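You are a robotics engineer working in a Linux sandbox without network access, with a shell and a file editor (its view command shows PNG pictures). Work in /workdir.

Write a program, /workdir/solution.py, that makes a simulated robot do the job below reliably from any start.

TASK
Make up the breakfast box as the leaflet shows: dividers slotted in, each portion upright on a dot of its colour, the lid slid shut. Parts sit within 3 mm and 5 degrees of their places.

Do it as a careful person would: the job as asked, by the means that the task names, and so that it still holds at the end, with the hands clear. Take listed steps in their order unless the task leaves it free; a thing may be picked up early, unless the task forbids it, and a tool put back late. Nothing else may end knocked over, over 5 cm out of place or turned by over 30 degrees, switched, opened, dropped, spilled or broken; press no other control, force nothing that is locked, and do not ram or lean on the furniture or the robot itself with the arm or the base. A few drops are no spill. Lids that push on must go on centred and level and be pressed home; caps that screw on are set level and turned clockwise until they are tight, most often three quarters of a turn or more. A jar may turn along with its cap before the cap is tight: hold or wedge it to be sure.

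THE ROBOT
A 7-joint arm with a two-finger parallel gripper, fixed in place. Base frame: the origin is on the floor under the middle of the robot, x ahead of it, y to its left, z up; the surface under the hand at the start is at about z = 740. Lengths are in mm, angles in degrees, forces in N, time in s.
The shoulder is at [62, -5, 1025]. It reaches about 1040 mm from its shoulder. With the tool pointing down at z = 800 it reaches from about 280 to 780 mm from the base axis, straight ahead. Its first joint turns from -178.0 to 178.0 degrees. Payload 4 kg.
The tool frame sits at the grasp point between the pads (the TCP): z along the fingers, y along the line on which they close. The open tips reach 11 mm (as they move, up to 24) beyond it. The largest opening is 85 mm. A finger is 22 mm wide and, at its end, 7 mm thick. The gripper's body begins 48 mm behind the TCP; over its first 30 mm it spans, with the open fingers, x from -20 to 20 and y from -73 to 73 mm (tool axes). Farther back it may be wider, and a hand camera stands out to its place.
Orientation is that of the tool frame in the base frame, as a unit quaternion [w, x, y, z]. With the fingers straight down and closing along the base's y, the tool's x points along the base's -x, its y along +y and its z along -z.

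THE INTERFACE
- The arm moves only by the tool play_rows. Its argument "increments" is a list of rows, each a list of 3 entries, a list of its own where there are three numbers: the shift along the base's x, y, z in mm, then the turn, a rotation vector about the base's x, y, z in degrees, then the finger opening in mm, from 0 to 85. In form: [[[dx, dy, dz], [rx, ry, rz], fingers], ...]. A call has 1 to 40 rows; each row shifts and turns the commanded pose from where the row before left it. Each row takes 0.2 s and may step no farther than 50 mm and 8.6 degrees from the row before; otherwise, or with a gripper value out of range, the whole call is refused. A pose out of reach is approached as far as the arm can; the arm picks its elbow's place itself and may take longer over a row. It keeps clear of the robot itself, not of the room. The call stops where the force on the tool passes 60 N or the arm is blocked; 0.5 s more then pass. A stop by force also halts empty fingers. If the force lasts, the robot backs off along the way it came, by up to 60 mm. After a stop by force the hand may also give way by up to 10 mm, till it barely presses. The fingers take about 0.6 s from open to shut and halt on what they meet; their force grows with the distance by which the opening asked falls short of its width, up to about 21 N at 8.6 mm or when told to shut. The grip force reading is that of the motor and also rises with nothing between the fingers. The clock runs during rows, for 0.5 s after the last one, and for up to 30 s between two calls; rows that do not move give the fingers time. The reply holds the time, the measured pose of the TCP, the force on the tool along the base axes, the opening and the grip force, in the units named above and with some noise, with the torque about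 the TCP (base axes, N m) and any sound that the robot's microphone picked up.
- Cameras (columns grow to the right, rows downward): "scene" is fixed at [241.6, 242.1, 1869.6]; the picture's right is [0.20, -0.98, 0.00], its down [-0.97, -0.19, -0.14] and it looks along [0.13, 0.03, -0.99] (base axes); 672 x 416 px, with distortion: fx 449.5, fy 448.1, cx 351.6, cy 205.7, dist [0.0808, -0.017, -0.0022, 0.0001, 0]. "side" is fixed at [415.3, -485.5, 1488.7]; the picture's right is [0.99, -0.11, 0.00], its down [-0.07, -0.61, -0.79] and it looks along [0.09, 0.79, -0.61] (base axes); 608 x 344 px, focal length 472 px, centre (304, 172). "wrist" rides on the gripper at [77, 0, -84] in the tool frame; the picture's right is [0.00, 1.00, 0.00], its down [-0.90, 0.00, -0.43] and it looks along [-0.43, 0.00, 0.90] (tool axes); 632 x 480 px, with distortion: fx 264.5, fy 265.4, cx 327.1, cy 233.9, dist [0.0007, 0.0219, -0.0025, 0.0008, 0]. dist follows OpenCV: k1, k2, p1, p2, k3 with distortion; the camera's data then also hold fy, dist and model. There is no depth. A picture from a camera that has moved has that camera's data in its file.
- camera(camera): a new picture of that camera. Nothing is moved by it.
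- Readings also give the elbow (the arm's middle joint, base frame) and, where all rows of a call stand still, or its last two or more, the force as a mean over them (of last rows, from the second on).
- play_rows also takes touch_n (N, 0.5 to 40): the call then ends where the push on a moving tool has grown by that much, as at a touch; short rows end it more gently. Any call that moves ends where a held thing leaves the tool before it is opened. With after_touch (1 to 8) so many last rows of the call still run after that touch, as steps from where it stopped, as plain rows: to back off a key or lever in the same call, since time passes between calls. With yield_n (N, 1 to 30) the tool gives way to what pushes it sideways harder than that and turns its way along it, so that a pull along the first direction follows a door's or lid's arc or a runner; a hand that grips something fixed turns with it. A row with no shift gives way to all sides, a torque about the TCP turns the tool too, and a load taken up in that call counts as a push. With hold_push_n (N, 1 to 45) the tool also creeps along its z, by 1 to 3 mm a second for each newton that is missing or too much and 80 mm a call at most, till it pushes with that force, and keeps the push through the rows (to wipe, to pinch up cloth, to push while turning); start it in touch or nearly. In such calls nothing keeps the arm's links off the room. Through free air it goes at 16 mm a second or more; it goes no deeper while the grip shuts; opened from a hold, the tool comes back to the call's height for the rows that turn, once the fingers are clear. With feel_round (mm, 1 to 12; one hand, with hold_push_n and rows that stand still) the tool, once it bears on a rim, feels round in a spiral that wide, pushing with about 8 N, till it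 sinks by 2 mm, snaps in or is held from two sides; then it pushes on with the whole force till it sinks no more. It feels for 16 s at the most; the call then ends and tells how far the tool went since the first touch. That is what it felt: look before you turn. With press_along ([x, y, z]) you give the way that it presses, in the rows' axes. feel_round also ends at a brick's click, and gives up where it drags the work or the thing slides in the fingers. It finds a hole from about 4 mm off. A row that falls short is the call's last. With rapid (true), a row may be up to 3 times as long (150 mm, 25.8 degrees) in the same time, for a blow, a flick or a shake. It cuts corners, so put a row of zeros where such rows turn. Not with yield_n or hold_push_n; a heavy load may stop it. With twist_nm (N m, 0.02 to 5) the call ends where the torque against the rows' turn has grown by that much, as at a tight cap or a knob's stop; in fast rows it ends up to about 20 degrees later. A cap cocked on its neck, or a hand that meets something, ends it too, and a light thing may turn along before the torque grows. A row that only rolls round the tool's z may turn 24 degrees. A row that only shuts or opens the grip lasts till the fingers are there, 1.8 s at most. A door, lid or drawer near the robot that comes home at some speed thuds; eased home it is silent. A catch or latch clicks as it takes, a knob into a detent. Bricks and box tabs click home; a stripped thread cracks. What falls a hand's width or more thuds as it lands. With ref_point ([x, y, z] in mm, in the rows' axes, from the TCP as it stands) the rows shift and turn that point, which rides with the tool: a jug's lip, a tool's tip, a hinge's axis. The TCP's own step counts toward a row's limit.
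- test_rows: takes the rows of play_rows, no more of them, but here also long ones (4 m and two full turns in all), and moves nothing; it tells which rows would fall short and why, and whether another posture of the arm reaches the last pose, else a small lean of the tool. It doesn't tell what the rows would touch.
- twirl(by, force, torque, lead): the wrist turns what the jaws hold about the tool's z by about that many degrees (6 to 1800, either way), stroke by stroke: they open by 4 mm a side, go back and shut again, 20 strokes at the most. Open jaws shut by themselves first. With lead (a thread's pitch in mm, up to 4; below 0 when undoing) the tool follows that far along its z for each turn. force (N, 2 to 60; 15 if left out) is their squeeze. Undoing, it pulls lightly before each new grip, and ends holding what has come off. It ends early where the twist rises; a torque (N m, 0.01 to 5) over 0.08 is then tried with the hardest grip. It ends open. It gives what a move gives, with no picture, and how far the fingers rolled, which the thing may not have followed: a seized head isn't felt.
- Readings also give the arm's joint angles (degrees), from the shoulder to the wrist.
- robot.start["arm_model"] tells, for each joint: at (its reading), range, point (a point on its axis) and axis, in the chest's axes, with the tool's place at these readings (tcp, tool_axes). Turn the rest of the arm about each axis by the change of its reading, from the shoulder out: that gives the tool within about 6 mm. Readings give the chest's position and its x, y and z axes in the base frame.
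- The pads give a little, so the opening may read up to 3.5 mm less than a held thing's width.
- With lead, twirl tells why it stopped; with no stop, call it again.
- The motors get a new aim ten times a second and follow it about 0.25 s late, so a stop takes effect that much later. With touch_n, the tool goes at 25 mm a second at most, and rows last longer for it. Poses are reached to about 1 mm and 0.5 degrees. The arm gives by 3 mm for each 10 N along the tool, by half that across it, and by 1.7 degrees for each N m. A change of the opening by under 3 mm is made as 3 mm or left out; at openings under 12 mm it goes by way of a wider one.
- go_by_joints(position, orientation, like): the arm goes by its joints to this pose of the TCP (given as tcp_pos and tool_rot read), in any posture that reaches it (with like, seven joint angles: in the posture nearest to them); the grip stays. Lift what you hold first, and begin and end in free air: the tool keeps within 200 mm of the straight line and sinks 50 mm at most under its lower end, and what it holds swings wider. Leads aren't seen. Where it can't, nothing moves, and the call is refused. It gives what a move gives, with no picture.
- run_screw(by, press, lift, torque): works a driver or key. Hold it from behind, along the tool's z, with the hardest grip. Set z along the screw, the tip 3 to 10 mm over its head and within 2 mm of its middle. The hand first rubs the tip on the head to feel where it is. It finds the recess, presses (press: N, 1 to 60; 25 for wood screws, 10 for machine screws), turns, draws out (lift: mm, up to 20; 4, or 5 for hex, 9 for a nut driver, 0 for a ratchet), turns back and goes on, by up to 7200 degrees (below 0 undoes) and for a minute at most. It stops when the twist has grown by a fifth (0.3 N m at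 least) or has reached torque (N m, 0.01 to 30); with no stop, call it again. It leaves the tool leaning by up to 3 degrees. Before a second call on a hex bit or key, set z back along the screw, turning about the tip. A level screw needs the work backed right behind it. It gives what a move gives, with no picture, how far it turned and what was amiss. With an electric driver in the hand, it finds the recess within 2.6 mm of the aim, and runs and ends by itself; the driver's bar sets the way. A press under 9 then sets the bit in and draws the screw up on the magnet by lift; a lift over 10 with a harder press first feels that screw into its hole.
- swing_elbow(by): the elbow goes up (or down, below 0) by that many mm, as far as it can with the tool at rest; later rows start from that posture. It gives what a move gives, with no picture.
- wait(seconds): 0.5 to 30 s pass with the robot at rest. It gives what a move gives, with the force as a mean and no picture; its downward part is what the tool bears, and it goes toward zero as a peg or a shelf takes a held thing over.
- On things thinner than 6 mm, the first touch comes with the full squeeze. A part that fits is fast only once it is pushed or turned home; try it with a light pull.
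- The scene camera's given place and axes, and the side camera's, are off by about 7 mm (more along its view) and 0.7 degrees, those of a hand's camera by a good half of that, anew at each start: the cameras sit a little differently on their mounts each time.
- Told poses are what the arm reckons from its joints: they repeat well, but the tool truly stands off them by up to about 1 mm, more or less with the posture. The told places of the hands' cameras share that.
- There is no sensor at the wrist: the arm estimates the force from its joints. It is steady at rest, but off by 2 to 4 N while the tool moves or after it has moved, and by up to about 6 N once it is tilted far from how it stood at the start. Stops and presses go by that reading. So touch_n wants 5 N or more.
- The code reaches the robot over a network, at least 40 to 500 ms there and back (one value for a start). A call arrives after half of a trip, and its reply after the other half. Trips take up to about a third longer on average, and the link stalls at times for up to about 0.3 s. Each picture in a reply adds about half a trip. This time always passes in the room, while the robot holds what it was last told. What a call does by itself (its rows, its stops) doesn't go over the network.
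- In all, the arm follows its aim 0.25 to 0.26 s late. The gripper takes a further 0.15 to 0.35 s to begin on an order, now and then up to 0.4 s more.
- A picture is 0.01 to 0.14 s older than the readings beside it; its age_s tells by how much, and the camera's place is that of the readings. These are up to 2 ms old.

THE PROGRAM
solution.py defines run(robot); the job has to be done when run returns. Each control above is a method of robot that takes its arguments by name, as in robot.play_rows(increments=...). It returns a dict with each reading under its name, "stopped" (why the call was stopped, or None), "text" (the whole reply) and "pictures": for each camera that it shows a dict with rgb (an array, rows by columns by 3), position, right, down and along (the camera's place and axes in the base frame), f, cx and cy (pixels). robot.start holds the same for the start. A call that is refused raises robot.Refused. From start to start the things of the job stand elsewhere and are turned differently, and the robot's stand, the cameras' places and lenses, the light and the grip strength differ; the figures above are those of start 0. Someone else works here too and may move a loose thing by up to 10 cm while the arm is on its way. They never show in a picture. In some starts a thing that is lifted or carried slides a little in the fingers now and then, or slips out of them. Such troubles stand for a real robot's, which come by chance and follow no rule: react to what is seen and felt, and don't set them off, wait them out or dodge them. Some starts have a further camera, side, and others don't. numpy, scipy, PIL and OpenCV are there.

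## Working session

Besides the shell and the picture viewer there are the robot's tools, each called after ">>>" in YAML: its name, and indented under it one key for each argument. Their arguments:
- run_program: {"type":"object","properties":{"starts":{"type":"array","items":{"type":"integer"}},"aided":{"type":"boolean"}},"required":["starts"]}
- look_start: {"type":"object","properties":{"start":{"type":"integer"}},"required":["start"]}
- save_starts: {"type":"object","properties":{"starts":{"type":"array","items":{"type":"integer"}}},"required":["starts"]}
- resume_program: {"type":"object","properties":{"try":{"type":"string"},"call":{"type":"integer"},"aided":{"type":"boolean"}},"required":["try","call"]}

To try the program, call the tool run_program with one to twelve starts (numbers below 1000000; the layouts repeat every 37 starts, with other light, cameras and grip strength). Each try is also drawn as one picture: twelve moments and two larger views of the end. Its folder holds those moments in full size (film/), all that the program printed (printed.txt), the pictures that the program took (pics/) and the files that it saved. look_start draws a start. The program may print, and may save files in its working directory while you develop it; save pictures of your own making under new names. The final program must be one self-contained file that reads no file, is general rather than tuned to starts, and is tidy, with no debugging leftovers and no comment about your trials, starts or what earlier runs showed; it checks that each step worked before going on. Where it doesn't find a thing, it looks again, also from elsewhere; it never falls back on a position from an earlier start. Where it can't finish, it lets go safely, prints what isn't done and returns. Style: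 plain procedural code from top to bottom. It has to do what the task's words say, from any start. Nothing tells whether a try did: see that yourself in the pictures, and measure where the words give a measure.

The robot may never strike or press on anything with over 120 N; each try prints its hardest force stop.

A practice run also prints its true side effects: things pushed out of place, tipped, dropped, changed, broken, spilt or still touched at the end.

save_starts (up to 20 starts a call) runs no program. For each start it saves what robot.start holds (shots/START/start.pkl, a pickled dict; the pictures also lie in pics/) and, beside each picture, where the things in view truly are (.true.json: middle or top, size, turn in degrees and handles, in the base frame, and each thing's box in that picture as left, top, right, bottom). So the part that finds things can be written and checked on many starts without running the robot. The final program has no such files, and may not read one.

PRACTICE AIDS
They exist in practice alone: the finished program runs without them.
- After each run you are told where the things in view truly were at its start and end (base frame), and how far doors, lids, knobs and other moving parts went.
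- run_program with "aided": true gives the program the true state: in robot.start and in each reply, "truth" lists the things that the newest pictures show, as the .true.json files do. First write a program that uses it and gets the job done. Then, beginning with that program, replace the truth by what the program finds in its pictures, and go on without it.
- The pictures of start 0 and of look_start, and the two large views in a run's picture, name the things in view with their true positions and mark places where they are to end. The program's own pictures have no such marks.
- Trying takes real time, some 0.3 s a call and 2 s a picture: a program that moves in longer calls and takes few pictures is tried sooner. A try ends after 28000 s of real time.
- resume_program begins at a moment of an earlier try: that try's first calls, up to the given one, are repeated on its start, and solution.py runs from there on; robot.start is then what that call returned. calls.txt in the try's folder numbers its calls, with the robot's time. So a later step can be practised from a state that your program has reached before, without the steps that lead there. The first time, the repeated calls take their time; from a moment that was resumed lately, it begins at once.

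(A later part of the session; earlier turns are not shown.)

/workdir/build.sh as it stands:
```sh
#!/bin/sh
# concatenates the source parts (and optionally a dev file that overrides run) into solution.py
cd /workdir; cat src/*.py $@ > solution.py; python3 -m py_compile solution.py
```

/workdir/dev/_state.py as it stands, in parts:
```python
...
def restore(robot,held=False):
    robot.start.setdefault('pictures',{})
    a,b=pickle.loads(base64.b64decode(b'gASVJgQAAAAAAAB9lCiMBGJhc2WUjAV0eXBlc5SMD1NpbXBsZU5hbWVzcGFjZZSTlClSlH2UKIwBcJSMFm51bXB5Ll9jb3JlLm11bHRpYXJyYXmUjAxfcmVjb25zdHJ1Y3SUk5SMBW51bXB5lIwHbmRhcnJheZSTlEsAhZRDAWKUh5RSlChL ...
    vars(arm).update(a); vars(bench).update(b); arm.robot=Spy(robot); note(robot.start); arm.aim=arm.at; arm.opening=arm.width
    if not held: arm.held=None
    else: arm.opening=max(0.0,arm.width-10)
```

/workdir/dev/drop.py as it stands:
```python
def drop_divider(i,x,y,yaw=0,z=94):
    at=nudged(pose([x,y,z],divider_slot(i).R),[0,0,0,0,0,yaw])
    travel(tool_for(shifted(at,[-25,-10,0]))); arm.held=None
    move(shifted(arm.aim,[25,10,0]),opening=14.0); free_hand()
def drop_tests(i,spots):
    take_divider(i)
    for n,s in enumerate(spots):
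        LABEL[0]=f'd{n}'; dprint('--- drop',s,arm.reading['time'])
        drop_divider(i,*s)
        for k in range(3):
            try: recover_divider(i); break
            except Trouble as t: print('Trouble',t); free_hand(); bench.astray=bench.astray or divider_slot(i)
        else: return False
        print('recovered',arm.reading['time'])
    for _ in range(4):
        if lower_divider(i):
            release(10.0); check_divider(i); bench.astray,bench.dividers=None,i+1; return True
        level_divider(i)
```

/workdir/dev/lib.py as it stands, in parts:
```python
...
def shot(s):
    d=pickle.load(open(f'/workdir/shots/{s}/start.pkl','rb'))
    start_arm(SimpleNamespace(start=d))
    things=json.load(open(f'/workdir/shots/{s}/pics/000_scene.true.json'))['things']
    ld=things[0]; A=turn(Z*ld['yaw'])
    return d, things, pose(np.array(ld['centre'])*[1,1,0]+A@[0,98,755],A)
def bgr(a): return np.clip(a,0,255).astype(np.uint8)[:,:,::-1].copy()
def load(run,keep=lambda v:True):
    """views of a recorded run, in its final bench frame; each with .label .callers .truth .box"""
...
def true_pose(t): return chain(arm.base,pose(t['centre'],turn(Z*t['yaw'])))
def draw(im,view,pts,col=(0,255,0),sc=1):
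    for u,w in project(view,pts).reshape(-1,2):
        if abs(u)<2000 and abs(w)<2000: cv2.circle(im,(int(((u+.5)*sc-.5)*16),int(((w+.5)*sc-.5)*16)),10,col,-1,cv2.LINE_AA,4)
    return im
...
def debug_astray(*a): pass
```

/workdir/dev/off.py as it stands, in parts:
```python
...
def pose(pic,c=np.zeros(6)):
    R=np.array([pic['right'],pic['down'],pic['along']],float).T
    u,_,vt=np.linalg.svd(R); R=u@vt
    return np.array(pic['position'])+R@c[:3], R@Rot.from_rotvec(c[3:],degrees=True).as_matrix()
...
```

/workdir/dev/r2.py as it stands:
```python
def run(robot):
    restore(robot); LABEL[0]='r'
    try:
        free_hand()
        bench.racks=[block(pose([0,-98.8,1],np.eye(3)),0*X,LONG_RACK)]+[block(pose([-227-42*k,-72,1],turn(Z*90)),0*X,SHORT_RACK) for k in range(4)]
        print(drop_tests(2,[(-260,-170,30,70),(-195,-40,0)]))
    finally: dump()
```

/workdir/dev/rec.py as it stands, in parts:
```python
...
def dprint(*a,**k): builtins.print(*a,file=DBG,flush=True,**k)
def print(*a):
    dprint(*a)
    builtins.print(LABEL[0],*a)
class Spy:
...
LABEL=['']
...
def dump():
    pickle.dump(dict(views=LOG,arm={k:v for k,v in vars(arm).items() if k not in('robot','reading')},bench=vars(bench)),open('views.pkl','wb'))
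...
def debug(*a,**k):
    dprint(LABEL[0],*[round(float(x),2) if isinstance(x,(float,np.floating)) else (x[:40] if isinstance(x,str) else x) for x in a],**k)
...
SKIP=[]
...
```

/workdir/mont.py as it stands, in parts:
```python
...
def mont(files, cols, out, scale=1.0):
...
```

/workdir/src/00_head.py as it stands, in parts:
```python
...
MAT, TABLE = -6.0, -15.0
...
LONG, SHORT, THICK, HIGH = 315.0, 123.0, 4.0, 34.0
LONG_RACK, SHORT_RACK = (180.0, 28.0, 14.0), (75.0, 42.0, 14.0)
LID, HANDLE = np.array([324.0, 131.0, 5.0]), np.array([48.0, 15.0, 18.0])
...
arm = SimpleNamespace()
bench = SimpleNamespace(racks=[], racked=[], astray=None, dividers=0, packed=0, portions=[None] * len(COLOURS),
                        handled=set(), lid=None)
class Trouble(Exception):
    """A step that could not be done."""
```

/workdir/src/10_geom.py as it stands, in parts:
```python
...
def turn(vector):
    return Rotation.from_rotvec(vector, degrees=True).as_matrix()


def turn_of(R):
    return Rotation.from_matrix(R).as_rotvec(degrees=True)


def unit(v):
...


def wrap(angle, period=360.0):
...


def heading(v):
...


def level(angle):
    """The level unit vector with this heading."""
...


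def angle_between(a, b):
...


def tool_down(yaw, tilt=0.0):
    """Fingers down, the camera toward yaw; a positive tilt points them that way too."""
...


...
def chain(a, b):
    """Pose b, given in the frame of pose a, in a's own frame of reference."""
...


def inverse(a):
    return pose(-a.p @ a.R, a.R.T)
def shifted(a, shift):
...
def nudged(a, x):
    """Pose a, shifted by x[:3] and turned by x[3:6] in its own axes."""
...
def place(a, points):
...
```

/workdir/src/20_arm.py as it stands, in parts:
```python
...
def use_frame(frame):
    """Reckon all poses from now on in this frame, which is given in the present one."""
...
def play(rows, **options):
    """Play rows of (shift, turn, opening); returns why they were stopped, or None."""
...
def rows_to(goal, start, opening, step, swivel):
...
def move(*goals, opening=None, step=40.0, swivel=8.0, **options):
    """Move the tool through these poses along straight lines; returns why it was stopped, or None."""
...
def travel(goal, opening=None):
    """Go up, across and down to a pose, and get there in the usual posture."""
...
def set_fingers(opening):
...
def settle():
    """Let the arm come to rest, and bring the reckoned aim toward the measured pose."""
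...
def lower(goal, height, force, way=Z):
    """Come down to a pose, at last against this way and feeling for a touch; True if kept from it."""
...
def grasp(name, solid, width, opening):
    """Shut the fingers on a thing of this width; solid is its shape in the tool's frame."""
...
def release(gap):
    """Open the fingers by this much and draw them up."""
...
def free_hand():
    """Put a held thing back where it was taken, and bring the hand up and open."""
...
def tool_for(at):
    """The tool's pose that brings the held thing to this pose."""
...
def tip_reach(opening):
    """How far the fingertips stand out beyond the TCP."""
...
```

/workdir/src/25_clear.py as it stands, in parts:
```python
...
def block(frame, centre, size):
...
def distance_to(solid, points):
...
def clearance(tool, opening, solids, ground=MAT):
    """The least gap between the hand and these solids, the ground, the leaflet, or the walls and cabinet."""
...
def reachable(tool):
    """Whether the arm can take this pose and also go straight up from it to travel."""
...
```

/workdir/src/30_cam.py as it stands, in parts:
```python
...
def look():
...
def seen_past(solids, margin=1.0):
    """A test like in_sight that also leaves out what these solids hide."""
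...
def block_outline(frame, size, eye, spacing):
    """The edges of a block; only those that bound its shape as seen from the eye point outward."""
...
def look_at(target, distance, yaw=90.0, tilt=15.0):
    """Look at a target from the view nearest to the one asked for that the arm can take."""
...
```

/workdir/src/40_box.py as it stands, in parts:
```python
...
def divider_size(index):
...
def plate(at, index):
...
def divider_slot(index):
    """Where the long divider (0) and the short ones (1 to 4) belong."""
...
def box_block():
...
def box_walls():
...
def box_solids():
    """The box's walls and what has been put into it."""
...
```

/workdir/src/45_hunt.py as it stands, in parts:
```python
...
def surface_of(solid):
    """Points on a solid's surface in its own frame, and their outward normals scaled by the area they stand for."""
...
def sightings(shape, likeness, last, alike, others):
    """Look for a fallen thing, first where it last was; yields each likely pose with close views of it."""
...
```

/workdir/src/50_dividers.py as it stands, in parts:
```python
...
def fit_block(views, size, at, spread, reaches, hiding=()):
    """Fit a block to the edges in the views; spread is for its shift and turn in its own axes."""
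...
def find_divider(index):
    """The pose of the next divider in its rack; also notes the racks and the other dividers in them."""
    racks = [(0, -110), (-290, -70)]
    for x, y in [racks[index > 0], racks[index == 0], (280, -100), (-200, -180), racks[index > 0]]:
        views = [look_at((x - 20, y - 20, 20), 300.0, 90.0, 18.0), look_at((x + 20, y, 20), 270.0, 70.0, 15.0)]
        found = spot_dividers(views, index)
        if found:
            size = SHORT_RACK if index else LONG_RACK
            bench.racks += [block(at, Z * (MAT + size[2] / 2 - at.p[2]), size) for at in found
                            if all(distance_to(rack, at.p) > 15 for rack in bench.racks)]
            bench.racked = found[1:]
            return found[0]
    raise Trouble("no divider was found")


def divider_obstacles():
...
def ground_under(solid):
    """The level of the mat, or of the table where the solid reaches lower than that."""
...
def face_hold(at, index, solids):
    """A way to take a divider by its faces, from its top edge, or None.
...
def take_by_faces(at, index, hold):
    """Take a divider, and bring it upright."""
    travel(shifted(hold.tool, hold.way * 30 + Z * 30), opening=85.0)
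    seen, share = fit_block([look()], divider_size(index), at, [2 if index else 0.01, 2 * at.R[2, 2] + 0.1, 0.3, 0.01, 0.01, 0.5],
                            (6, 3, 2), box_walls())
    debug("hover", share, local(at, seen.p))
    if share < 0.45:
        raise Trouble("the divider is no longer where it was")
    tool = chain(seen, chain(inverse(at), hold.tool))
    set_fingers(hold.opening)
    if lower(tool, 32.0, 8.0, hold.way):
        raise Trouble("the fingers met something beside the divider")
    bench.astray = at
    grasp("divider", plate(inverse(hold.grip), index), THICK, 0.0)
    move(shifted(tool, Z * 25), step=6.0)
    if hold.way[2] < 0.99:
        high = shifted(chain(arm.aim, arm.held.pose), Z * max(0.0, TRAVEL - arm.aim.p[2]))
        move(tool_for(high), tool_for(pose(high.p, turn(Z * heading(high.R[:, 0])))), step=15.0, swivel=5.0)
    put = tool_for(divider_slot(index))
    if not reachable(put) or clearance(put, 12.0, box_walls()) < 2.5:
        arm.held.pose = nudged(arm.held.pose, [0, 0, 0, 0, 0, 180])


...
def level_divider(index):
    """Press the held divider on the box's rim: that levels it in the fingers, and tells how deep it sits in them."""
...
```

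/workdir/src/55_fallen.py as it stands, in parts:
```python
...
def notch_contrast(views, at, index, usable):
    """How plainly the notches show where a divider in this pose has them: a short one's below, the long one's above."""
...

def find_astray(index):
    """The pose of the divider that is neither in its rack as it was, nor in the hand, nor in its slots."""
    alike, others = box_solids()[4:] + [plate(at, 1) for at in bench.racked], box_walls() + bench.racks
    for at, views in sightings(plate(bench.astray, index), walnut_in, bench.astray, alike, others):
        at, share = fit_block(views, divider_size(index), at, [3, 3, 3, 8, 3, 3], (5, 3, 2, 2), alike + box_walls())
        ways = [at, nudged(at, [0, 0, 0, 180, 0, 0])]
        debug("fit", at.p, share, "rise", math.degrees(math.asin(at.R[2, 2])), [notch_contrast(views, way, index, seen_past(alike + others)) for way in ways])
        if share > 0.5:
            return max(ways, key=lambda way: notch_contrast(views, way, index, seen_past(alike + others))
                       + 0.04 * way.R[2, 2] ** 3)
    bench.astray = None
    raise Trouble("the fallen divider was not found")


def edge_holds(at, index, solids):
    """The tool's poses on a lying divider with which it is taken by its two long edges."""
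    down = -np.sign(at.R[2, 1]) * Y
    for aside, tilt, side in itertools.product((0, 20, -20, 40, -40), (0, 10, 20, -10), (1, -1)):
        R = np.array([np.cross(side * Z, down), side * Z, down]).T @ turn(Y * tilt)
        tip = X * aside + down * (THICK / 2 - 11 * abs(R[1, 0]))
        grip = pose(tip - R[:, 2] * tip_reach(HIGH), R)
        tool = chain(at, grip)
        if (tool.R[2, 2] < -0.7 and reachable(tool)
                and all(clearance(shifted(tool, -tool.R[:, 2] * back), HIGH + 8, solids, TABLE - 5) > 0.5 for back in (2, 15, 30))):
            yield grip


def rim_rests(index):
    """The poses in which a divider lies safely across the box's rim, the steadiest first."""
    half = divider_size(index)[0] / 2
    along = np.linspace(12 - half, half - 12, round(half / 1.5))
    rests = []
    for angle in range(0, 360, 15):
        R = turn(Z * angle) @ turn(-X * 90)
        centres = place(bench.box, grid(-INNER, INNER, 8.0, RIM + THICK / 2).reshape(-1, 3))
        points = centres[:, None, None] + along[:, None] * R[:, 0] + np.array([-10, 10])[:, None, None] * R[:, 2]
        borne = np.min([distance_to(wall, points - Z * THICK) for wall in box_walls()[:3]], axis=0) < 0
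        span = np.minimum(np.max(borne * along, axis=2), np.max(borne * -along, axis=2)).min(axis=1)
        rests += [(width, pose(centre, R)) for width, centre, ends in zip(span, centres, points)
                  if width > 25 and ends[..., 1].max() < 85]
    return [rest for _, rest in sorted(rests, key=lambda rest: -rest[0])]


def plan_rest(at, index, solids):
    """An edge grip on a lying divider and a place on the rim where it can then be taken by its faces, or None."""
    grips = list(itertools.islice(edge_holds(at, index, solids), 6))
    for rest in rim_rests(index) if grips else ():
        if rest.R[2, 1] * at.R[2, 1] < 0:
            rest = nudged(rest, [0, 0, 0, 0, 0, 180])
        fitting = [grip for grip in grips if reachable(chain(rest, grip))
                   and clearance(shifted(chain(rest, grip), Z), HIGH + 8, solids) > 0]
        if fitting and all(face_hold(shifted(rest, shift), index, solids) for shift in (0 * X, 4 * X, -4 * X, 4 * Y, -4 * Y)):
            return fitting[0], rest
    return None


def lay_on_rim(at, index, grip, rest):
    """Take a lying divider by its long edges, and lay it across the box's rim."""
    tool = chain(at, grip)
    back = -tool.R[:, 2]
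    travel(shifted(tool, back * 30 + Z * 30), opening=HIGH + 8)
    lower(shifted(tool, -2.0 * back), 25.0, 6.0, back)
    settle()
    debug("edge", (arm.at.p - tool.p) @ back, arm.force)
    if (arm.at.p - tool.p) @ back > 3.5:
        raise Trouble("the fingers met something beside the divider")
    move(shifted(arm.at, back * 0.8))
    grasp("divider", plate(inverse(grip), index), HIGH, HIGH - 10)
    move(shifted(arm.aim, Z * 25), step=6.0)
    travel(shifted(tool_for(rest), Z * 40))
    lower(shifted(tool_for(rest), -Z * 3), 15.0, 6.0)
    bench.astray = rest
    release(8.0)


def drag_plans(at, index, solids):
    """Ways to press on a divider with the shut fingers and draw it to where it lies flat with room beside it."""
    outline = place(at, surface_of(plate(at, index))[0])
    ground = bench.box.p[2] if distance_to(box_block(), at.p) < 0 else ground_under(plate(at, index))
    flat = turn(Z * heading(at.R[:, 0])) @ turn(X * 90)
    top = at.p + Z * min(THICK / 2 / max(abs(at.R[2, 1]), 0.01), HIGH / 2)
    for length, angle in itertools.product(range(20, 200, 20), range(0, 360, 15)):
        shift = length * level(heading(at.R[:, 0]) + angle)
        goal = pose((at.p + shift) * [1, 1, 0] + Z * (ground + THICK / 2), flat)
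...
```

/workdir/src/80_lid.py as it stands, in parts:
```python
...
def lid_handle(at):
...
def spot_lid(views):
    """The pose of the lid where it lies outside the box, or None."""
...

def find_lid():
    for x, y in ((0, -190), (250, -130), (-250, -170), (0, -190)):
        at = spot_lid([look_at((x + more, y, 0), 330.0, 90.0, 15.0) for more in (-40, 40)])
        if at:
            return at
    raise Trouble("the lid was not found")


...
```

>>> resume_program:
  try: "030_start56"
  call: 75
  aided: true

```text
start 56: the program crashed; ended at 251 s after 72 calls; force stops 0; side effects: none; picture: runs/035_start56/film.png
truly, at the start (base frame, mm): long divider middle [406.0, 420.0, 770.0], turned -45.0 degrees; short divider middle [175.0, 688.0, 770.0], turned 45.0 degrees; short divider middle [204.0, 658.0, 770.0], turned 45.0 degrees; short divider middle [234.0, 629.0, 770.0], turned 45.0 degrees; short divider middle [264.0, 599.0, 770.0], turned 45.0 degrees; strawberry jam jar middle [683.0, 102.0, 772.0], turned -134.0 degrees; marmalade jar middle [830.0, 223.0, 772.0], turned 23.0 degrees; plum jam jar middle [786.0, 113.0, 759.0], turned 41.0 degrees; nut spread jar middle [499.0, 181.0, 772.0], turned -45.0 degrees; biscuit roll middle [665.0, 346.0, 772.0], turned -45.0 degrees; green tea tin middle [554.0, 133.0, 771.0], turned 120.0 degrees; ground coffee tin middle [815.0, 81.0, 762.0], turned -21.0 degrees; creamer tub middle [622.0, 266.0, 769.0], turned 170.0 degrees; creamer tub middle [612.0, 39.0, 769.0], turned 35.0 degrees; sugar drum middle [743.0, 264.0, 769.0], turned 10.0 degrees; sliding lid middle [339.0, 353.0, 760.0], turned -45.0 degrees
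truly, at the end (base frame, mm): long divider middle [477.0, 490.0, 772.0], turned -45.0 degrees; short divider middle [409.0, 558.0, 772.0], turned 45.0 degrees; short divider middle [203.0, 660.0, 770.0], turned 45.0 degrees; short divider middle [236.0, 627.0, 770.0], turned 45.0 degrees; short divider middle [354.0, 558.0, 819.0], turned -88.0 degrees; strawberry jam jar middle [683.0, 102.0, 772.0], turned -134.0 degrees; marmalade jar middle [830.0, 223.0, 772.0], turned 23.0 degrees; plum jam jar middle [786.0, 113.0, 759.0], turned 41.0 degrees; nut spread jar middle [499.0, 181.0, 772.0], turned -45.0 degrees; biscuit roll middle [665.0, 346.0, 772.0], turned -45.0 degrees; green tea tin middle [554.0, 133.0, 771.0], turned 120.0 degrees; ground coffee tin middle [815.0, 81.0, 762.0], turned -21.0 degrees; creamer tub middle [622.0, 266.0, 769.0], turned 170.0 degrees; creamer tub middle [612.0, 39.0, 769.0], turned 35.0 degrees; sugar drum middle [743.0, 264.0, 769.0], turned 10.0 degrees; sliding lid middle [339.0, 353.0, 760.0], turned -45.0 degrees
Traceback (most recent call last):
  File "solution.py", line 2180, in run
    print(drop_tests(2,[(-260,-170,30,70),(-195,-40,0)]))
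          ~~~~~~~~~~^^^^^^^^^^^^^^^^^^^^^^^^^^^^^^^^^^^^
  File "solution.py", line 2167, in drop_tests
    try: recover_divider(i); break
         ~~~~~~~~~~~~~~~^^^
  File "solution.py", line 1317, in recover_divider
    take_by_faces(at, index, hold)
    ~~~~~~~~~~~~~^^^^^^^^^^^^^^^^^
  File "solution.py", line 1082, in take_by_faces
    seen, share = fit_block([look()], divider_size(index), at, [2 if index else 0.01, 2 * at.R[2, 2] + 0.1, 0.3, 0.01, 0.01, 0.5],
                  ~~~~~~~~~^^^^^^^^^^^^^^^^^^^^^^^^^^^^^^^^^^^^^^^^^^^^^^^^^^^^^^^^^^^^^^^^^^^^^^^^^^^^^^^^^^^^^^^^^^^^^^^^^^^^^^^
  File "solution.py", line 1004, in fit_block
    x, share = fit_outline(sights, spread, reaches)
               ~~~~~~~~~~~^^^^^^^^^^^^^^^^^^^^^^^^^
  File "solution.py", line 597, in fit_outline
    x = least_squares(residuals, x, x_scale=spread, max_nfev=12).x
        ~~~~~~~~~~~~~^^^^^^^^^^^^^^^^^^^^^^^^^^^^^^^^^^^^^^^^^^^
ValueError: `x_scale` must be 'jac' or array_like with positive numbers.
```

```bash
cd /workdir && cat runs/035_start56/debug.txt | cut -c1-150 | head -70
```

```text
r hover 0.5 [-0.7 -0.3 -0. ]
--- drop (-260, -170, 30, 70) 156.4
d0 far [-270.1 -179.5   -9.8] 1.12
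d0 near [-269.4 -179.    -9.3] 1.2
d0 fit [-269.4 -179.4   -4.3] 0.84 rise -4.09 [0.6034459918737411, 0.01338772545568645]
d0 astray [-269.4 -179.4   -4.3] err [-1.2  0.5 -0.3] tilt 94.09 90 top -158.47
d0 edge 1.41 [ 2.6 -2.6  5.1]
   STOP d0 211.6 play_rows stopped in row 4: the force on the tool changed by as much a [-131.  -41.   89.]
d0 far [-134.5  -38.4   62.8] 1.2
d0 near [-135.1  -37.4   62.5] 1.31
d0 fit [-134.8  -37.3   65.1] 0.72 rise 7.16 [0.013933086534962058, 0.6503124982118607]
d0 astray [-134.8  -37.3   65.1] err [-0.6  0.8  1.1] tilt 97.16 90 top 46.94
```

```bash
cd /workdir && python3 - <<'E'
p='src/50_dividers.py'; s=open(p).read()
a=s.index('    seen, share = fit_block([look()], divider_size(index), at, [2 if'); b=s.index('    debug("hover"')
s=s[:a]+'''    lying, standing = np.abs(at.R[2, 1:])
    spread = [2 if index else 0.01, 0.3 + 1.7 * standing, 0.3 + 1.7 * lying, 0.01, 0.01 + lying / 2, 0.01 + standing / 2]
    seen, share = fit_block([look()], divider_size(index), at, spread, (6, 3, 2), divider_obstacles())
'''+s[b:]
open(p,'w').write(s)
p='src/55_fallen.py'; s=open(p).read()
a=s.index('def find_astray'); b=s.index('def edge_holds')
s=s[:a]+'''def fit_fallen(views, at, index, hiding):
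    """Fit a divider that lies anyhow, taking it as flat or upright where that fits about as well."""
    size = divider_size(index)
    at, share = fit_block(views, size, at, [3, 3, 3, 8, 3, 3], (5, 3, 2, 2), hiding)
    roll = heading(at.R[2, :0:-1])
    square = turn(Z * heading(at.R[:, 0])) @ turn(X * 90 * round(roll / 90))
    if np.linalg.norm(turn_of(square.T @ at.R)) < 14:
        squared = fit_block(views, size, pose(at.p, square), [3, 3, 3, *(0.01 + 3 * np.abs(square[2]))], (3, 2, 2), hiding)
        debug("square", share, squared[1], turn_of(square.T @ at.R))
        if squared[1] > share - 0.1:
            return squared
    return at, share


def find_astray(index):
    """The pose of the divider that is neither in the hand nor in its slots."""
    alike, others = box_solids()[4:] + [plate(at, 1) for at in bench.racked], box_walls() + bench.racks
    for at, views in sightings(plate(bench.astray, index), walnut_in, bench.astray, alike, others):
        at, share = fit_fallen(views, at, index, alike + box_walls())
        ways = [at, nudged(at, [0, 0, 0, 180, 0, 0])]
        debug("fit", at.p, share, "rise", math.degrees(math.asin(at.R[2, 2])), np.array([notch_contrast(views, way, index, seen_past(alike + others)) for way in ways]) * 10)
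        if share > 0.5:
            return max(ways, key=lambda way: notch_contrast(views, way, index, seen_past(alike + others))
                       + 0.04 * way.R[2, 2] ** 3)
    bench.astray = None
    raise Trouble("the fallen divider was not found")


'''+s[b:]
open(p,'w').write(s)
E
./build.sh dev/rec.py dev/_state.py dev/drop.py dev/r2.py
```

```text
(no output)
```

>>> resume_program:
  try: "030_start56"
  call: 75
  aided: true

```text
start 56: the program ran to its end; ended at 826 s after 354 calls; force stops 0; side effects: none; picture: runs/036_start56/film.png
truly, at the start (base frame, mm): long divider middle [406.0, 420.0, 770.0], turned -45.0 degrees; short divider middle [175.0, 688.0, 770.0], turned 45.0 degrees; short divider middle [204.0, 658.0, 770.0], turned 45.0 degrees; short divider middle [234.0, 629.0, 770.0], turned 45.0 degrees; short divider middle [264.0, 599.0, 770.0], turned 45.0 degrees; strawberry jam jar middle [683.0, 102.0, 772.0], turned -134.0 degrees; marmalade jar middle [830.0, 223.0, 772.0], turned 23.0 degrees; plum jam jar middle [786.0, 113.0, 759.0], turned 41.0 degrees; nut spread jar middle [499.0, 181.0, 772.0], turned -45.0 degrees; biscuit roll middle [665.0, 346.0, 772.0], turned -45.0 degrees; green tea tin middle [554.0, 133.0, 771.0], turned 120.0 degrees; ground coffee tin middle [815.0, 81.0, 762.0], turned -21.0 degrees; creamer tub middle [622.0, 266.0, 769.0], turned 170.0 degrees; creamer tub middle [612.0, 39.0, 769.0], turned 35.0 degrees; sugar drum middle [743.0, 264.0, 769.0], turned 10.0 degrees; sliding lid middle [339.0, 353.0, 760.0], turned -45.0 degrees
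truly, at the end (base frame, mm): long divider middle [476.0, 490.0, 772.0], turned -45.0 degrees; short divider middle [408.0, 558.0, 772.0], turned 45.0 degrees; short divider middle [204.0, 658.0, 770.0], turned 45.0 degrees; short divider middle [236.0, 627.0, 770.0], turned 45.0 degrees; short divider middle [287.0, 564.0, 751.0], turned 47.0 degrees; strawberry jam jar middle [683.0, 102.0, 772.0], turned -134.0 degrees; marmalade jar middle [830.0, 223.0, 772.0], turned 23.0 degrees; plum jam jar middle [786.0, 113.0, 759.0], turned 41.0 degrees; nut spread jar middle [499.0, 181.0, 772.0], turned -45.0 degrees; biscuit roll middle [665.0, 346.0, 772.0], turned -45.0 degrees; green tea tin middle [554.0, 133.0, 771.0], turned 120.0 degrees; ground coffee tin middle [815.0, 81.0, 762.0], turned -21.0 degrees; creamer tub middle [622.0, 266.0, 769.0], turned 170.0 degrees; creamer tub middle [612.0, 39.0, 769.0], turned 35.0 degrees; sugar drum middle [743.0, 263.0, 769.0], turned 10.0 degrees; sliding lid middle [339.0, 353.0, 760.0], turned -45.0 degrees
d0 recovered 214.7
d1 Trouble the fallen divider cannot be taken
d1 Trouble the fallen divider cannot be taken
d1 Trouble the fingers met something beside the divider
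d1 False
```

```bash
cd /workdir && cat runs/036_start56/debug.txt | grep -v " far \| near " | cut -c1-150 | head -70
```

```text
r hover 0.66 [-0.7 -0.1  0. ]
--- drop (-260, -170, 30, 70) 156.0
d0 fit [-253.9 -166.3   10.3] 0.87 rise -69.76 [0.3 4.2]
d0 astray [-253.9 -166.3   10.3] err [-0.6  0.2 -0.8] tilt 20.24 20 top 37.07
d0 hover 0.79 [ 0.2  0.3 -0.2]
d0 lag 212.9 [ 1.1 -0.4 -6.8] [-0.  -0.3 -0.2] [ 2.1 -4.7  8.4]
recovered 214.7
--- drop (-195, -40, 0) 214.7
d1 square 0.8 0.71 [-6.   0.  -0.2]
d1 fit [-185.7  -43.2   -4.3] 0.71 rise -0.0 [5.5 0.1]
d1 astray [-185.7  -43.2   -4.3] err [-0.6  0.5 -0.3] tilt 90.0 90 top 1.71
   STOP d1 257.8 play_rows stopped in row 7: the force on the tool changed by as much a [-185.  -44.   22.]
d1 press [ 0.5 -1.   0.2] [ 1.2 -0.6  1.9]
d1 lag 264.6 [-1.1 -6.4  3.6] [ 1.1 -0.1 -0. ] [1.8 5.9 6.9]
d1 lag 267.0 [-0.6  6.6  5.1] [-1.1  0.1  0. ] [ 2.3 -1.  -1.8]
d1 square 0.83 0.71 [-6.  -0.   0.2]
d1 fit [-185.5  -41.5   -4. ] 0.83 rise 6.01 [0.2 5.3]
d1 astray [-185.5  -41.5   -4. ] err [ 0.3  0.1 -0. ] tilt 96.01 90 top 1.58
   STOP d1 308.4 play_rows stopped in row 8: the force on the tool changed by as much a [-185.  -40.   22.]
d1 press [0.2 1.2 0. ] [ 1.5 -0.1  0.6]
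d1 lag 315.2 [ 0.  -4.5  3.9] [ 0.6 -0.1 -0. ] [1.5 2.3 5. ]
d1 lag 317.7 [-0.4  3.1  3. ] [-0.5  0.1  0. ] [ 1.2 -0.1 -0.2]
d1 lag 319.7 [-0.5  3.   2.8] [-0.5  0.2 -0. ] [ 1.  -0.4 -0.1]
d1 lag 324.1 [-4.5 -1.2  1.1] [-0.6  0.3  0.1] [-0.7 -0.3 -1.6]
d1 square 0.76 0.7 [-6.5  0.  -0.1]
d1 fit [-186.   -39.8   -4.3] 0.7 rise -0.0 [5.5 0.2]
d1 astray [-186.   -39.8   -4.3] err [-0.1  0.4 -0.4] tilt 90.0 90 top 1.69
   STOP d1 356.8 play_rows stopped in row 7: the force on the tool changed by as much a [-186.  -40.   22.]
d1 press [-0.   0.2  0.4] [ 2.  -0.9  0.2]
d1 lag 363.6 [-0.3 -5.5  4. ] [ 0.9  0.  -0. ] [2.8 4.2 5.4]
d1 lag 366.0 [-0.4  4.7  4.1] [-0.5 -0.   0.1] [ 2.5  0.6 -0.5]
d1 lag 368.1 [-0.4  4.7  4.6] [-0.6 -0.   0.1] [ 2.6  0.5 -0.7]
d1 lag 372.5 [-6.2 -2.1  2.4] [-0.6  0.2 -0. ] [ 0.1  0.4 -1.9]
d1 lag 375.9 [-3.6 -1.4  1.6] [-0.3  0.2 -0.1] [ 0.5 -0.6 -0.8]
d1 square 0.67 0.71 [-6.3 -0.2  3.7]
d1 fit [-186.   -39.    -4.1] 0.71 rise 0.0 [0.1 5.5]
d1 astray [-186.   -39.    -4.1] err [-0.8  0.4 -0.1] tilt 90.0 90 top 1.67
   STOP d1 407.4 play_rows stopped in row 7: the force on the tool changed by as much a [-187.  -39.   22.]
d1 press [-0.9 -0.3  0.3] [ 2.4 -0.4  1.9]
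d1 lag 414.2 [-0.7 -6.1  4. ] [ 1.  -0.2  0.1] [1.  5.9 8.1]
d1 lag 416.6 [-0.6  6.3  5.5] [-0.9  0.1 -0.1] [ 0.8 -1.3 -2.2]
d1 square 0.82 0.73 [-6.3 -0.   0.2]
d1 fit [-186.1  -36.6   -4.4] 0.73 rise 0.0 [0.1 5.3]
d1 astray [-186.1  -36.6   -4.4] err [-0.2  0.7 -0.5] tilt 90.0 90 top 1.68
   STOP d1 456.3 play_rows stopped in row 7: the force on the tool changed by as much a [-186.  -37.   22.]
d1 press [ 0.1 -0.3  0.6] [ 1.8 -0.1  0.4]
d1 lag 463.1 [-0.6 -5.9  4. ] [ 0.9 -0.1  0. ] [0.9 8.2 7.3]
d1 lag 465.5 [-0.7  5.9  5.3] [-0.9 -0.   0. ] [-0.2  0.1  0.1]
Trouble the fallen divider cannot be taken
d1 fit [-185.1  -33.3   -9.2] 0.53 rise 25.44 [4.6 0.1]
d1 astray [-185.1  -33.3   -9.2] err [ 1.4  0.5 -5.2] tilt 64.56 90 top 2.2
   STOP d1 511.0 play_rows stopped in row 6: the force on the tool changed by as much a [-192.  -33.   24.]
d1 press [-1.1  0.3  5. ] [ 1.1 -0.3  0.5]
d1 lag 517.8 [-1.4 -5.4 -0.2] [ 0.8 -0.3  0.3] [0.4 4.7 6.3]
d1 lag 520.0 [-1.5  4.8  6.4] [-0.6  0.6 -0.1] [ 1.1  1.2 -2.1]
d1 square 0.63 0.68 [-6.2 -0.2  3.5]
d1 fit [-186.6  -33.6   -4.3] 0.68 rise 0.0 [0.1 5.4]
d1 astray [-186.6  -33.6   -4.3] err [-0.1  0.2 -0.4] tilt 90.0 90 top 2.09
   STOP d1 560.5 play_rows stopped in row 8: the force on the tool changed by as much a [-188.  -34.   22.]
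d1 press [-1.1 -0.2  0.6] [1.5 0.4 1. ]
d1 lag 567.3 [ 0.3 -8.7  4.1] [ 1.1 -0.1 -0. ] [2.1 8.1 7.4]
d1 lag 569.8 [-0.2  7.2  6.2] [-0.9  0.1 -0.1] [ 1.5  0.1 -1.1]
d1 square 0.75 0.71 [-7.3 -0.   0. ]
d1 fit [-186.6  -31.7   -4.3] 0.71 rise 0.0 [0.2 5.4]
d1 astray [-186.6  -31.7   -4.3] err [-0.1  0.7 -0.4] tilt 90.0 90 top 2.14
   STOP d1 613.0 play_rows stopped in row 8: the force on the tool changed by as much a [-186.  -32.   22.]
d1 press [ 1.1 -0.1  0.5] [ 1.8 -1.1 -0.4]
d1 lag 619.8 [ 0.  -8.4  3.9] [ 1.1 -0.1  0. ] [1.6 6.4 7.6]
d1 lag 622.4 [-0.6  7.   6.9] [-0.9 -0.   0. ] [-0.6 -0.4 -1.2]
d1 square 0.77 0.69 [-7.  -0.   0.1]
```

```bash
cd /workdir && python3 - <<'E'
p='src/55_fallen.py'; s=open(p).read()
a=s.index('def fit_fallen'); b=s.index('def find_astray')
s=s[:a]+'''def fit_fallen(views, at, index, hiding):
    """Fit a divider that lies anyhow, taking it as flat or upright where that fits nearly as well."""
    size = divider_size(index)
    square = turn(Z * heading(at.R[:, 0])) @ turn(X * 90 * round(heading(at.R[2, :0:-1]) / 90))
    starts = [(shifted(at, Z * up), [3, 3, 3, 8, 3, 3], 0.15) for up in (0, 4)]
    starts += [(pose(at.p + Z * up, square), [3, 3, 3, *(0.01 + 3 * np.abs(square[2]))], 0.0) for up in (0, 3, 6)]
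    fits = [(*fit_block(views, size, start, spread, (5, 3, 2, 2), hiding), doubt) for start, spread, doubt in starts]
    debug("fits", [round(fit[1], 2) for fit in fits])
    return max(fits, key=lambda fit: fit[1] - fit[2])[:2]


'''+s[b:]
a=s.index('def edge_holds'); b=s.index('def rim_rests')
s=s[:a]+'''def edge_holds(at, index, solids, room=0.5):
    """The tool's poses that take a lying divider by its two long edges, those near its middle first."""
    if abs(at.R[2, 2]) > 0.65:
        return
    asides = sorted(np.linspace(-1, 1, 13 if index else 19) * (divider_size(index)[0] / 2 - 8), key=abs)
    for aside, tilt, yaw in itertools.product(asides, (0, 10, 20, -10), (0, 180)):
        R = tool_down(heading(at.R[:, 2] * [1, 1, 0]) + 90 + yaw, tilt)
        tip = place(at, X * aside) - Z * (np.abs(at.R[2, 1:]) @ (THICK, HIGH) / 2 - 11 * abs(R[2, 0]))
        tool = pose(tip - R[:, 2] * tip_reach(HIGH), R)
        if reachable(tool) and all(clearance(shifted(tool, Z * up), HIGH + 8, solids, TABLE - 5) > room
                                   for up in (1 + room, 15, 30)):
            yield tool


'''+s[b:]
a=s.index('def plan_rest')
s=s[:a]+'''def plan_rest(at, index, solids):
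    """An edge hold on a lying divider, and a place on the rim where it can then be taken by its faces; or None."""
    tools = list(itertools.islice(edge_holds(at, index, solids), 8))
    for rest in rim_rests(index) if tools else ():
        if rest.R[2, 1] * at.R[2, 1] < 0:
            rest = nudged(rest, [0, 0, 0, 0, 0, 180])
        puts = [chain(rest, chain(inverse(at), tool)) for tool in tools]
        fitting = [tool for tool, put in zip(tools, puts)
                   if reachable(put) and clearance(shifted(put, Z * 5), HIGH + 8, solids) > 0]
        if fitting and all(face_hold(shifted(rest, shift), index, solids) for shift in (4 * X, -4 * X, 4 * Y, -4 * Y)):
            return fitting[0], rest
    return None


def touch_down(tool, opening):
    """Bring the fingertips down to this pose, or to just over the ground if they feel it there."""
    travel(shifted(tool, Z * 50), opening=opening)
    lower(shifted(tool, -Z * 2), 30.0, 6.0)
    settle()
    debug("touch", (arm.at.p - tool.p)[2], arm.force)
    if (arm.at.p - tool.p)[2] > 3.5:
        raise Trouble("the fingers met something on their way down")
    move(pose([*tool.p[:2], arm.at.p[2] + 0.8], tool.R))


def lay_on_rim(at, index, tool, rest):
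    """Take a lying divider by its long edges, and lay it across the box's rim."""
    touch_down(tool, HIGH + 8)
    width = np.abs(at.R.T @ tool.R[:, 1])[1:] @ (THICK, HIGH)
    grasp("divider", plate(chain(inverse(arm.aim), at), index), width, width - 10)
    move(shifted(arm.aim, Z * 25), step=6.0)
    travel(shifted(tool_for(rest), Z * 45))
    lower(shifted(tool_for(rest), -Z * 2), 15.0, 6.0)
    bench.astray = rest
    release(8.0)


def pushes(moving, fixed, lengths):
    """Straight pushes on the first of the moving solids with the flat of the shut fingers, as (tool, shift)."""
    at = moving[0].pose
    points = np.vstack([place(solid.pose, surface_of(solid)[0]) for solid in moving])
    ground = bench.box.p[2] if distance_to(box_block(), at.p) < 0 else ground_under(moving[0])
    least = min(0.0, *(distance_to(solid, points).min() for solid in fixed)) - 1.5
    for angle in heading(at.R[:, 0]) + np.arange(0, 360, 90):
        way, side, tools = level(angle), level(angle + 90), []
        behind = at.p * [1, 1, 0] - way * (np.abs(way @ at.R) @ moving[0].half + 12)
        for aside, lean, yaw in itertools.product((0, 4, -4, 8, -8), (0, 15, 30, -15, -30), (90, -90)):
            R = turn(side * lean) @ tool_down(angle + yaw)
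            tip = behind + side * aside + Z * (ground + 7.3 * abs(R[2, 1]))
            tool = pose(tip - R[:, 2] * tip_reach(0.0), R)
            tools += [tool] * (reachable(tool) and all(clearance(shifted(tool, Z * up), 0.0, moving + fixed, TABLE - 5) > 1.5
                                                       for up in (2, 20, 40)))
        for length in lengths:
            shift = way * length
            tools = [tool for tool in tools if reachable(shifted(tool, shift))
                     and clearance(shifted(tool, shift + Z * 2), 0.0, fixed, TABLE - 5) > 1.5]
            x, y, _ = (points + shift).T
            if (not tools or min(distance_to(solid, points + shift).min() for solid in fixed) < least
                    or not (-420 < x.min() and -265 < y.min() and y.max() < 90)):
                break
            yield tools[0], shift


def push(tool, shift):
    touch_down(tool, 0.0)
    move(shifted(arm.aim, shift + 4.7 * unit(shift)), step=5.0, touch_n=15.0)
    move(shifted(arm.aim, -4 * unit(shift)))
    free_hand()


def freeing_push(at, index, solids):
    """A push after which a divider lies with room for the fingers beside it, or None."""
    for tool, shift in pushes([plate(at, index)], solids, np.arange(8.0, 200.0, 8.0)):
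        if all(any(edge_holds(shifted(at, shift * part), index, solids, 2.5)) for part in (0.9, 1.0)):
            return tool, shift
    return None


def make_room(at, index, solids):
    """Push a fallen divider clear of what is in the fingers' way, or else the short dividers' rack a little aside."""
    found = freeing_push(at, index, solids)
    if found:
        bench.astray = shifted(at, found[1])
        return push(*found)
    for rack in bench.racks[1:]:
        fixed = [solid for solid in solids if distance_to(rack, solid.pose.p) > 15]
        for tool, shift in pushes([rack] + [plate(other, 1) for other in bench.racked], fixed, [28.0]):
            moved = block(shifted(rack.pose, shift), np.zeros(3), 2 * rack.half)
            racked = [shifted(other, shift) for other in bench.racked]
            after = fixed + [moved] + [plate(other, 1) for other in racked]
            if (np.linalg.norm(moved.pose.p - bench.rack_home) < 35 and clearance(tool, 0.0, [plate(at, index)], TABLE - 5) > 2
                    and (any(edge_holds(at, index, after, 2.5)) or freeing_push(at, index, after))):
                bench.racks[1], bench.racked = moved, racked
                return push(tool, shift)
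    raise Trouble("the fallen divider cannot be taken")


def recover_divider(index):
    """Get a fallen divider into the hand, upright and level: at once, or by way of the rim, making room if need be."""
    lid = None
    for _ in range(6):
        at = bench.astray = find_astray(index)
        debug_astray(at)
        if at.R[2, 2] < 0.99 and not lid:
            lid = spot_lid(lid_views(0, -190))
        solids = divider_obstacles() + ([block(lid, np.zeros(3), LID), lid_handle(lid)] if lid else [])
        hold = face_hold(at, index, solids)
        if hold:
            take_by_faces(at, index, hold)
            if hold.way[2] < 0.99:
                level_divider(index)
            return
        plan = plan_rest(at, index, solids)
        if plan:
            lay_on_rim(at, index, *plan)
        else:
            make_room(at, index, solids)
    raise Trouble("the fallen divider is not yet in the hand")


'''
open(p,'w').write(s)

p='src/80_lid.py'; s=open(p).read()
s=s.replace('''def find_lid():''','''def lid_views(x, y):
    return [look_at((x + more, y, 0), 330.0, 90.0, 15.0) for more in (-40, 40)]


def find_lid():''').replace("spot_lid([look_at((x + more, y, 0), 330.0, 90.0, 15.0) for more in (-40, 40)])","spot_lid(lid_views(x, y))")
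open(p,'w').write(s)

p='src/50_dividers.py'; s=open(p).read()
a=s.index('            size = SHORT_RACK if index'); b=s.index('            bench.racked = found[1:]')
s=s[:a]+'''            if len(bench.racks) == index:
                middle = np.mean([at.p for at in found], axis=0) * [1, 1, 0] + Z * (MAT + RACK_HEIGHT / 2)
                size = (*(SHORT_RACK * [1, len(found)] if index else LONG_RACK), RACK_HEIGHT)
                bench.racks.append(block(pose(middle, found[0].R), np.zeros(3), size))
                bench.rack_home = middle
'''.replace("len(bench.racks) == index","len(bench.racks) == min(index, 1)")+s[b:]
open(p,'w').write(s)
p='src/00_head.py'; s=open(p).read()
s=s.replace("LONG_RACK, SHORT_RACK = (180.0, 28.0, 14.0), (75.0, 42.0, 14.0)","LONG_RACK, SHORT_RACK, RACK_HEIGHT = np.array([180.0, 28.0]), np.array([75.0, 42.0]), 14.0")
open(p,'w').write(s)
E
cat > dev/t53.py <<'E'
exec(open('/workdir/dev/lib.py').read())
import time
L=[]
for s in range(37):
    d,things,B=shot(s); use_frame(B); L.append([*true_pose([t for t in things if 'lid' in t['name']][0]).p[:2],wrap(heading(true_pose([t for t in things if 'lid' in t['name']][0]).R[:,0]),180),*true_pose(things[4]).p[:2]])
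L=np.array(L); print(L.min(0),L.max(0))
V=load('036',lambda v:v.label=='d1'); W=[v for v in V if v.label=='d1'][3:6]
r=pose([-290,-72,1],turn(Z*90)); ims=[]
for size in ((75,168,14),(74,164,14),(70,164,14),(76,166,12),(72,166,14),(80,166,14)):
    at,share=fit_block(W,np.array(size),r,[3,3,1,.01,.01,2],(5,3,2)); print(size,at.p,share)
for v in W:
    im=bgr(v.rgb); o=block_outline(r,(75,168,14),v.camera.p,4.0); draw(im,v,o[0][o[2].any(axis=1)]); ims.append(im[:300,60:460])
mont(ims,3,'/workdir/v/a.png',1.0)
E
python3 dev/t53.py
```

```text
[ -42.43 -213.26   -4.   -227.69  -72.54] [   0.71 -191.34    3.   -226.98  -71.84]
(75, 168, 14) [-287.2   -70.33    1.34] 0.5078864353312302
(74, 164, 14) [-287.46  -70.32    3.09] 0.5228758169934641
(70, 164, 14) [-287.44  -72.87    2.84] 0.43042071197411
(76, 166, 12) [-288.45  -71.1     3.42] 0.445859872611465
(72, 166, 14) [-286.27  -69.12    2.18] 0.5463258785942492
(80, 166, 14) [-287.01  -72.61    0.69] 0.6996904024767802
```

View /workdir/v/a.png

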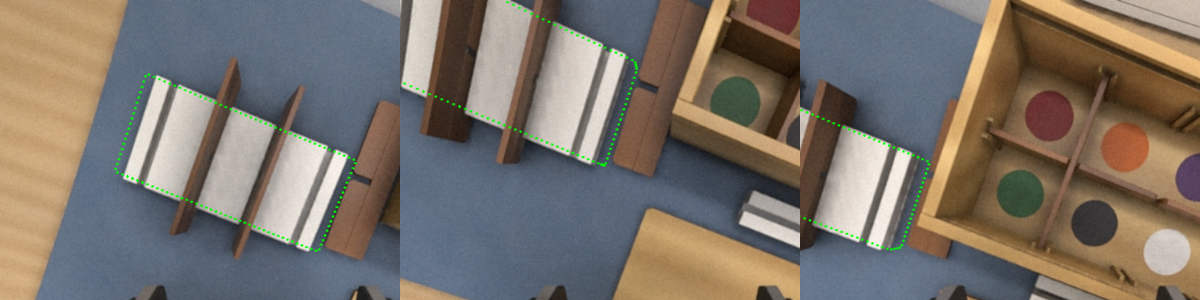

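```bash
cd /workdir && sed -i 's/np.array(\[75.0, 42.0\])/np.array([80.0, 41.5])/' src/00_head.py && cat > dev/r2.py <<'E'
def run(robot):
    restore(robot); LABEL[0]='r'
    try:
        free_hand()
        bench.racks=[block(pose([0,-98.8,1],np.eye(3)),0*X,(180,28,14)),block(pose([-290,-72,1],turn(Z*90)),0*X,(80,166,14))]; bench.rack_home=bench.racks[1].pose.p
        print(drop_tests(2,[(-195,-40,0)]))
    finally: dump()
E
cat >> dev/rec.py <<'E'
_push=push
def push(tool,shift): debug('push',tool.p,shift,'lean',angle_between(tool.R[:,2],-Z)); return _push(tool,shift)
E
./build.sh dev/rec.py dev/_state.py dev/drop.py dev/r2.py
```

```text
(no output)
```

>>> resume_program:
  try: "030_start56"
  call: 75
  aided: true

```text
start 56: the program ran to its end; ended at 406 s after 157 calls; force stops 0; side effects: none; picture: runs/037_start56/film.png
truly, at the start (base frame, mm): long divider middle [406.0, 420.0, 770.0], turned -45.0 degrees; short divider middle [175.0, 688.0, 770.0], turned 45.0 degrees; short divider middle [204.0, 658.0, 770.0], turned 45.0 degrees; short divider middle [234.0, 629.0, 770.0], turned 45.0 degrees; short divider middle [264.0, 599.0, 770.0], turned 45.0 degrees; strawberry jam jar middle [683.0, 102.0, 772.0], turned -134.0 degrees; marmalade jar middle [830.0, 223.0, 772.0], turned 23.0 degrees; plum jam jar middle [786.0, 113.0, 759.0], turned 41.0 degrees; nut spread jar middle [499.0, 181.0, 772.0], turned -45.0 degrees; biscuit roll middle [665.0, 346.0, 772.0], turned -45.0 degrees; green tea tin middle [554.0, 133.0, 771.0], turned 120.0 degrees; ground coffee tin middle [815.0, 81.0, 762.0], turned -21.0 degrees; creamer tub middle [622.0, 266.0, 769.0], turned 170.0 degrees; creamer tub middle [612.0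, 39.0, 769.0], turned 35.0 degrees; sugar drum middle [743.0, 264.0, 769.0], turned 10.0 degrees; sliding lid middle [339.0, 353.0, 760.0], turned -45.0 degrees
truly, at the end (base frame, mm): long divider middle [476.0, 490.0, 772.0], turned -45.0 degrees; short divider middle [408.0, 558.0, 772.0], turned 45.0 degrees; short divider middle [226.0, 680.0, 770.0], turned 46.0 degrees; short divider middle [256.0, 650.0, 770.0], turned 45.0 degrees; short divider middle [453.0, 512.0, 772.0], turned 45.0 degrees; strawberry jam jar middle [683.0, 102.0, 772.0], turned -134.0 degrees; marmalade jar middle [830.0, 223.0, 772.0], turned 23.0 degrees; plum jam jar middle [786.0, 113.0, 759.0], turned 41.0 degrees; nut spread jar middle [499.0, 181.0, 772.0], turned -45.0 degrees; biscuit roll middle [665.0, 346.0, 772.0], turned -45.0 degrees; green tea tin middle [554.0, 133.0, 771.0], turned 120.0 degrees; ground coffee tin middle [815.0, 81.0, 762.0], turned -21.0 degrees; creamer tub middle [622.0, 266.0, 769.0], turned 170.0 degrees; creamer tub middle [612.0, 39.0, 769.0], turned 35.0 degrees; sugar drum middle [743.0, 264.0, 769.0], turned 10.0 degrees; sliding lid middle [339.0, 353.0, 760.0], turned -45.0 degrees
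d0 recovered 379.9
d0 True
```

```bash
cd /workdir && cat runs/037_start56/debug.txt | grep -v " far \| near " | cut -c1-120 | head -60
```

```text
r hover 0.65 [-0.6 -0.3 -0. ]
--- drop (-195, -40, 0) 155.9
d0 fits [np.float64(0.78), np.float64(0.78), np.float64(0.75), np.float64(0.75), np.float64(0.75)]
d0 fit [-192.1  -33.5   -4.4] 0.75 rise 0.0 [0.  0.2]
d0 astray [-192.1  -33.5   -4.4] err [-0.6  1.  -0.5] tilt 90.0 90 top -173.18
d0 push [-290.  -130.1   18.7] [ 0. 28.  0.] lean 15.0
d0 touch -0.64 [ 1.9 -1.9  3.7]
d0 fits [np.float64(0.78), np.float64(0.78), np.float64(0.78), np.float64(0.78), np.float64(0.79)]
d0 fit [-192.1  -33.3   -4.5] 0.79 rise -0.0 [0.2 0. ]
d0 astray [-192.1  -33.3   -4.5] err [-0.6  1.1 -0.5] tilt 90.0 90 top -173.2
d0 push [-200.1   33.6   18.7] [  1.9 -15.9   0. ] lean 15.0
d0 touch -0.84 [ 1.3 -0.9  2.4]
d0 fits [np.float64(0.78), np.float64(0.78), np.float64(0.78), np.float64(0.78), np.float64(0.78)]
d0 fit [-190.1  -49.2   -4.5] 0.78 rise -0.0 [0.1 4.4]
d0 astray [-190.1  -49.2   -4.5] err [-0.   0.8 -0.5] tilt 90.0 90 top 6.88
d0 touch 0.02 [ 0.4 -1.4  2.5]
d0 fits [np.float64(0.73), np.float64(0.72), np.float64(0.64), np.float64(0.64), np.float64(0.64)]
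d0 fit [-133.4  -37.    64.5] 0.64 rise 0.0 [6.2 0.1]
d0 astray [-133.4  -37.    64.5] err [-0.6 -0.2  0.5] tilt 90.0 90 top 45.45
d0 hover 0.62 [ 0.7  0.  -2.7]
   STOP d0 376.8 play_rows stopped in row 15: the force on the tool changed by as much  [-162.  -24.  113.]
d0 levelled [ 0.  -0.3  9.3] [ 0.9  1.1 -0.3]
recovered 379.9
d0 check 0.71 [-0.   0.  -0.4]
True
```

```bash
cd /workdir && python3 - <<'E'
p='src/50_dividers.py'; s=open(p).read()
a=s.index('    lying, standing = np.abs'); b=s.index('    seen, share = fit_block([look()], divider_size(index), at, spread')
s=s[:a]+'''    spread = [2 if index else 0.01, 2, 0.3, 0.01, 0.01, 0.5] if at.R[2, 2] > 0.9 else [0.3] * 6
'''+s[b:]
open(p,'w').write(s)
p='src/55_fallen.py'; s=open(p).read()
s=s.replace('[round(fit[1], 2) for fit in fits]','np.array([fit[1] * 10 for fit in fits])'); open(p,'w').write(s)
E
cat > dev/drops.py <<'E'
SKIP+=['pack','shut_lid']
_lower_divider=lower_divider; DROPPED=set(); RNG=[]
def lower_divider(i):
    if not RNG: RNG.append(np.random.default_rng(int(abs(arm.camera_error[0])*1e5)))
    if i not in DROPPED:
        DROPPED.add(i)
        goal=tool_for(nudged(divider_slot(i),[0,0,76,0,0,RNG[0].choice([-1,1])*(25 if i else 15)]))
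        up=shifted(arm.aim,Z*(goal.p[2]-arm.aim.p[2]))
        rows=rows_to(up,arm.aim,0.0,40.0,8.0)+rows_to(goal,up,0.0,40.0,8.0)
        k=RNG[0].integers(0,max(1,len(rows)-2)); arm.held=None
        dprint('--- drop',i,k,len(rows),arm.reading['time'])
        play([(s,t,14.0 if n>=k else 0.0) for n,(s,t,g) in enumerate(rows)]); set_fingers(14.0)
        raise Trouble('dropped')
    return _lower_divider(i)
E
sed -i 's/^    builtins.print(LABEL\[0\],\*a)/    if "dropped" not in str(a): builtins.print(LABEL[0],*a)/' dev/rec.py; ./build.sh dev/rec.py dev/drops.py
```

```text
(no output)
```

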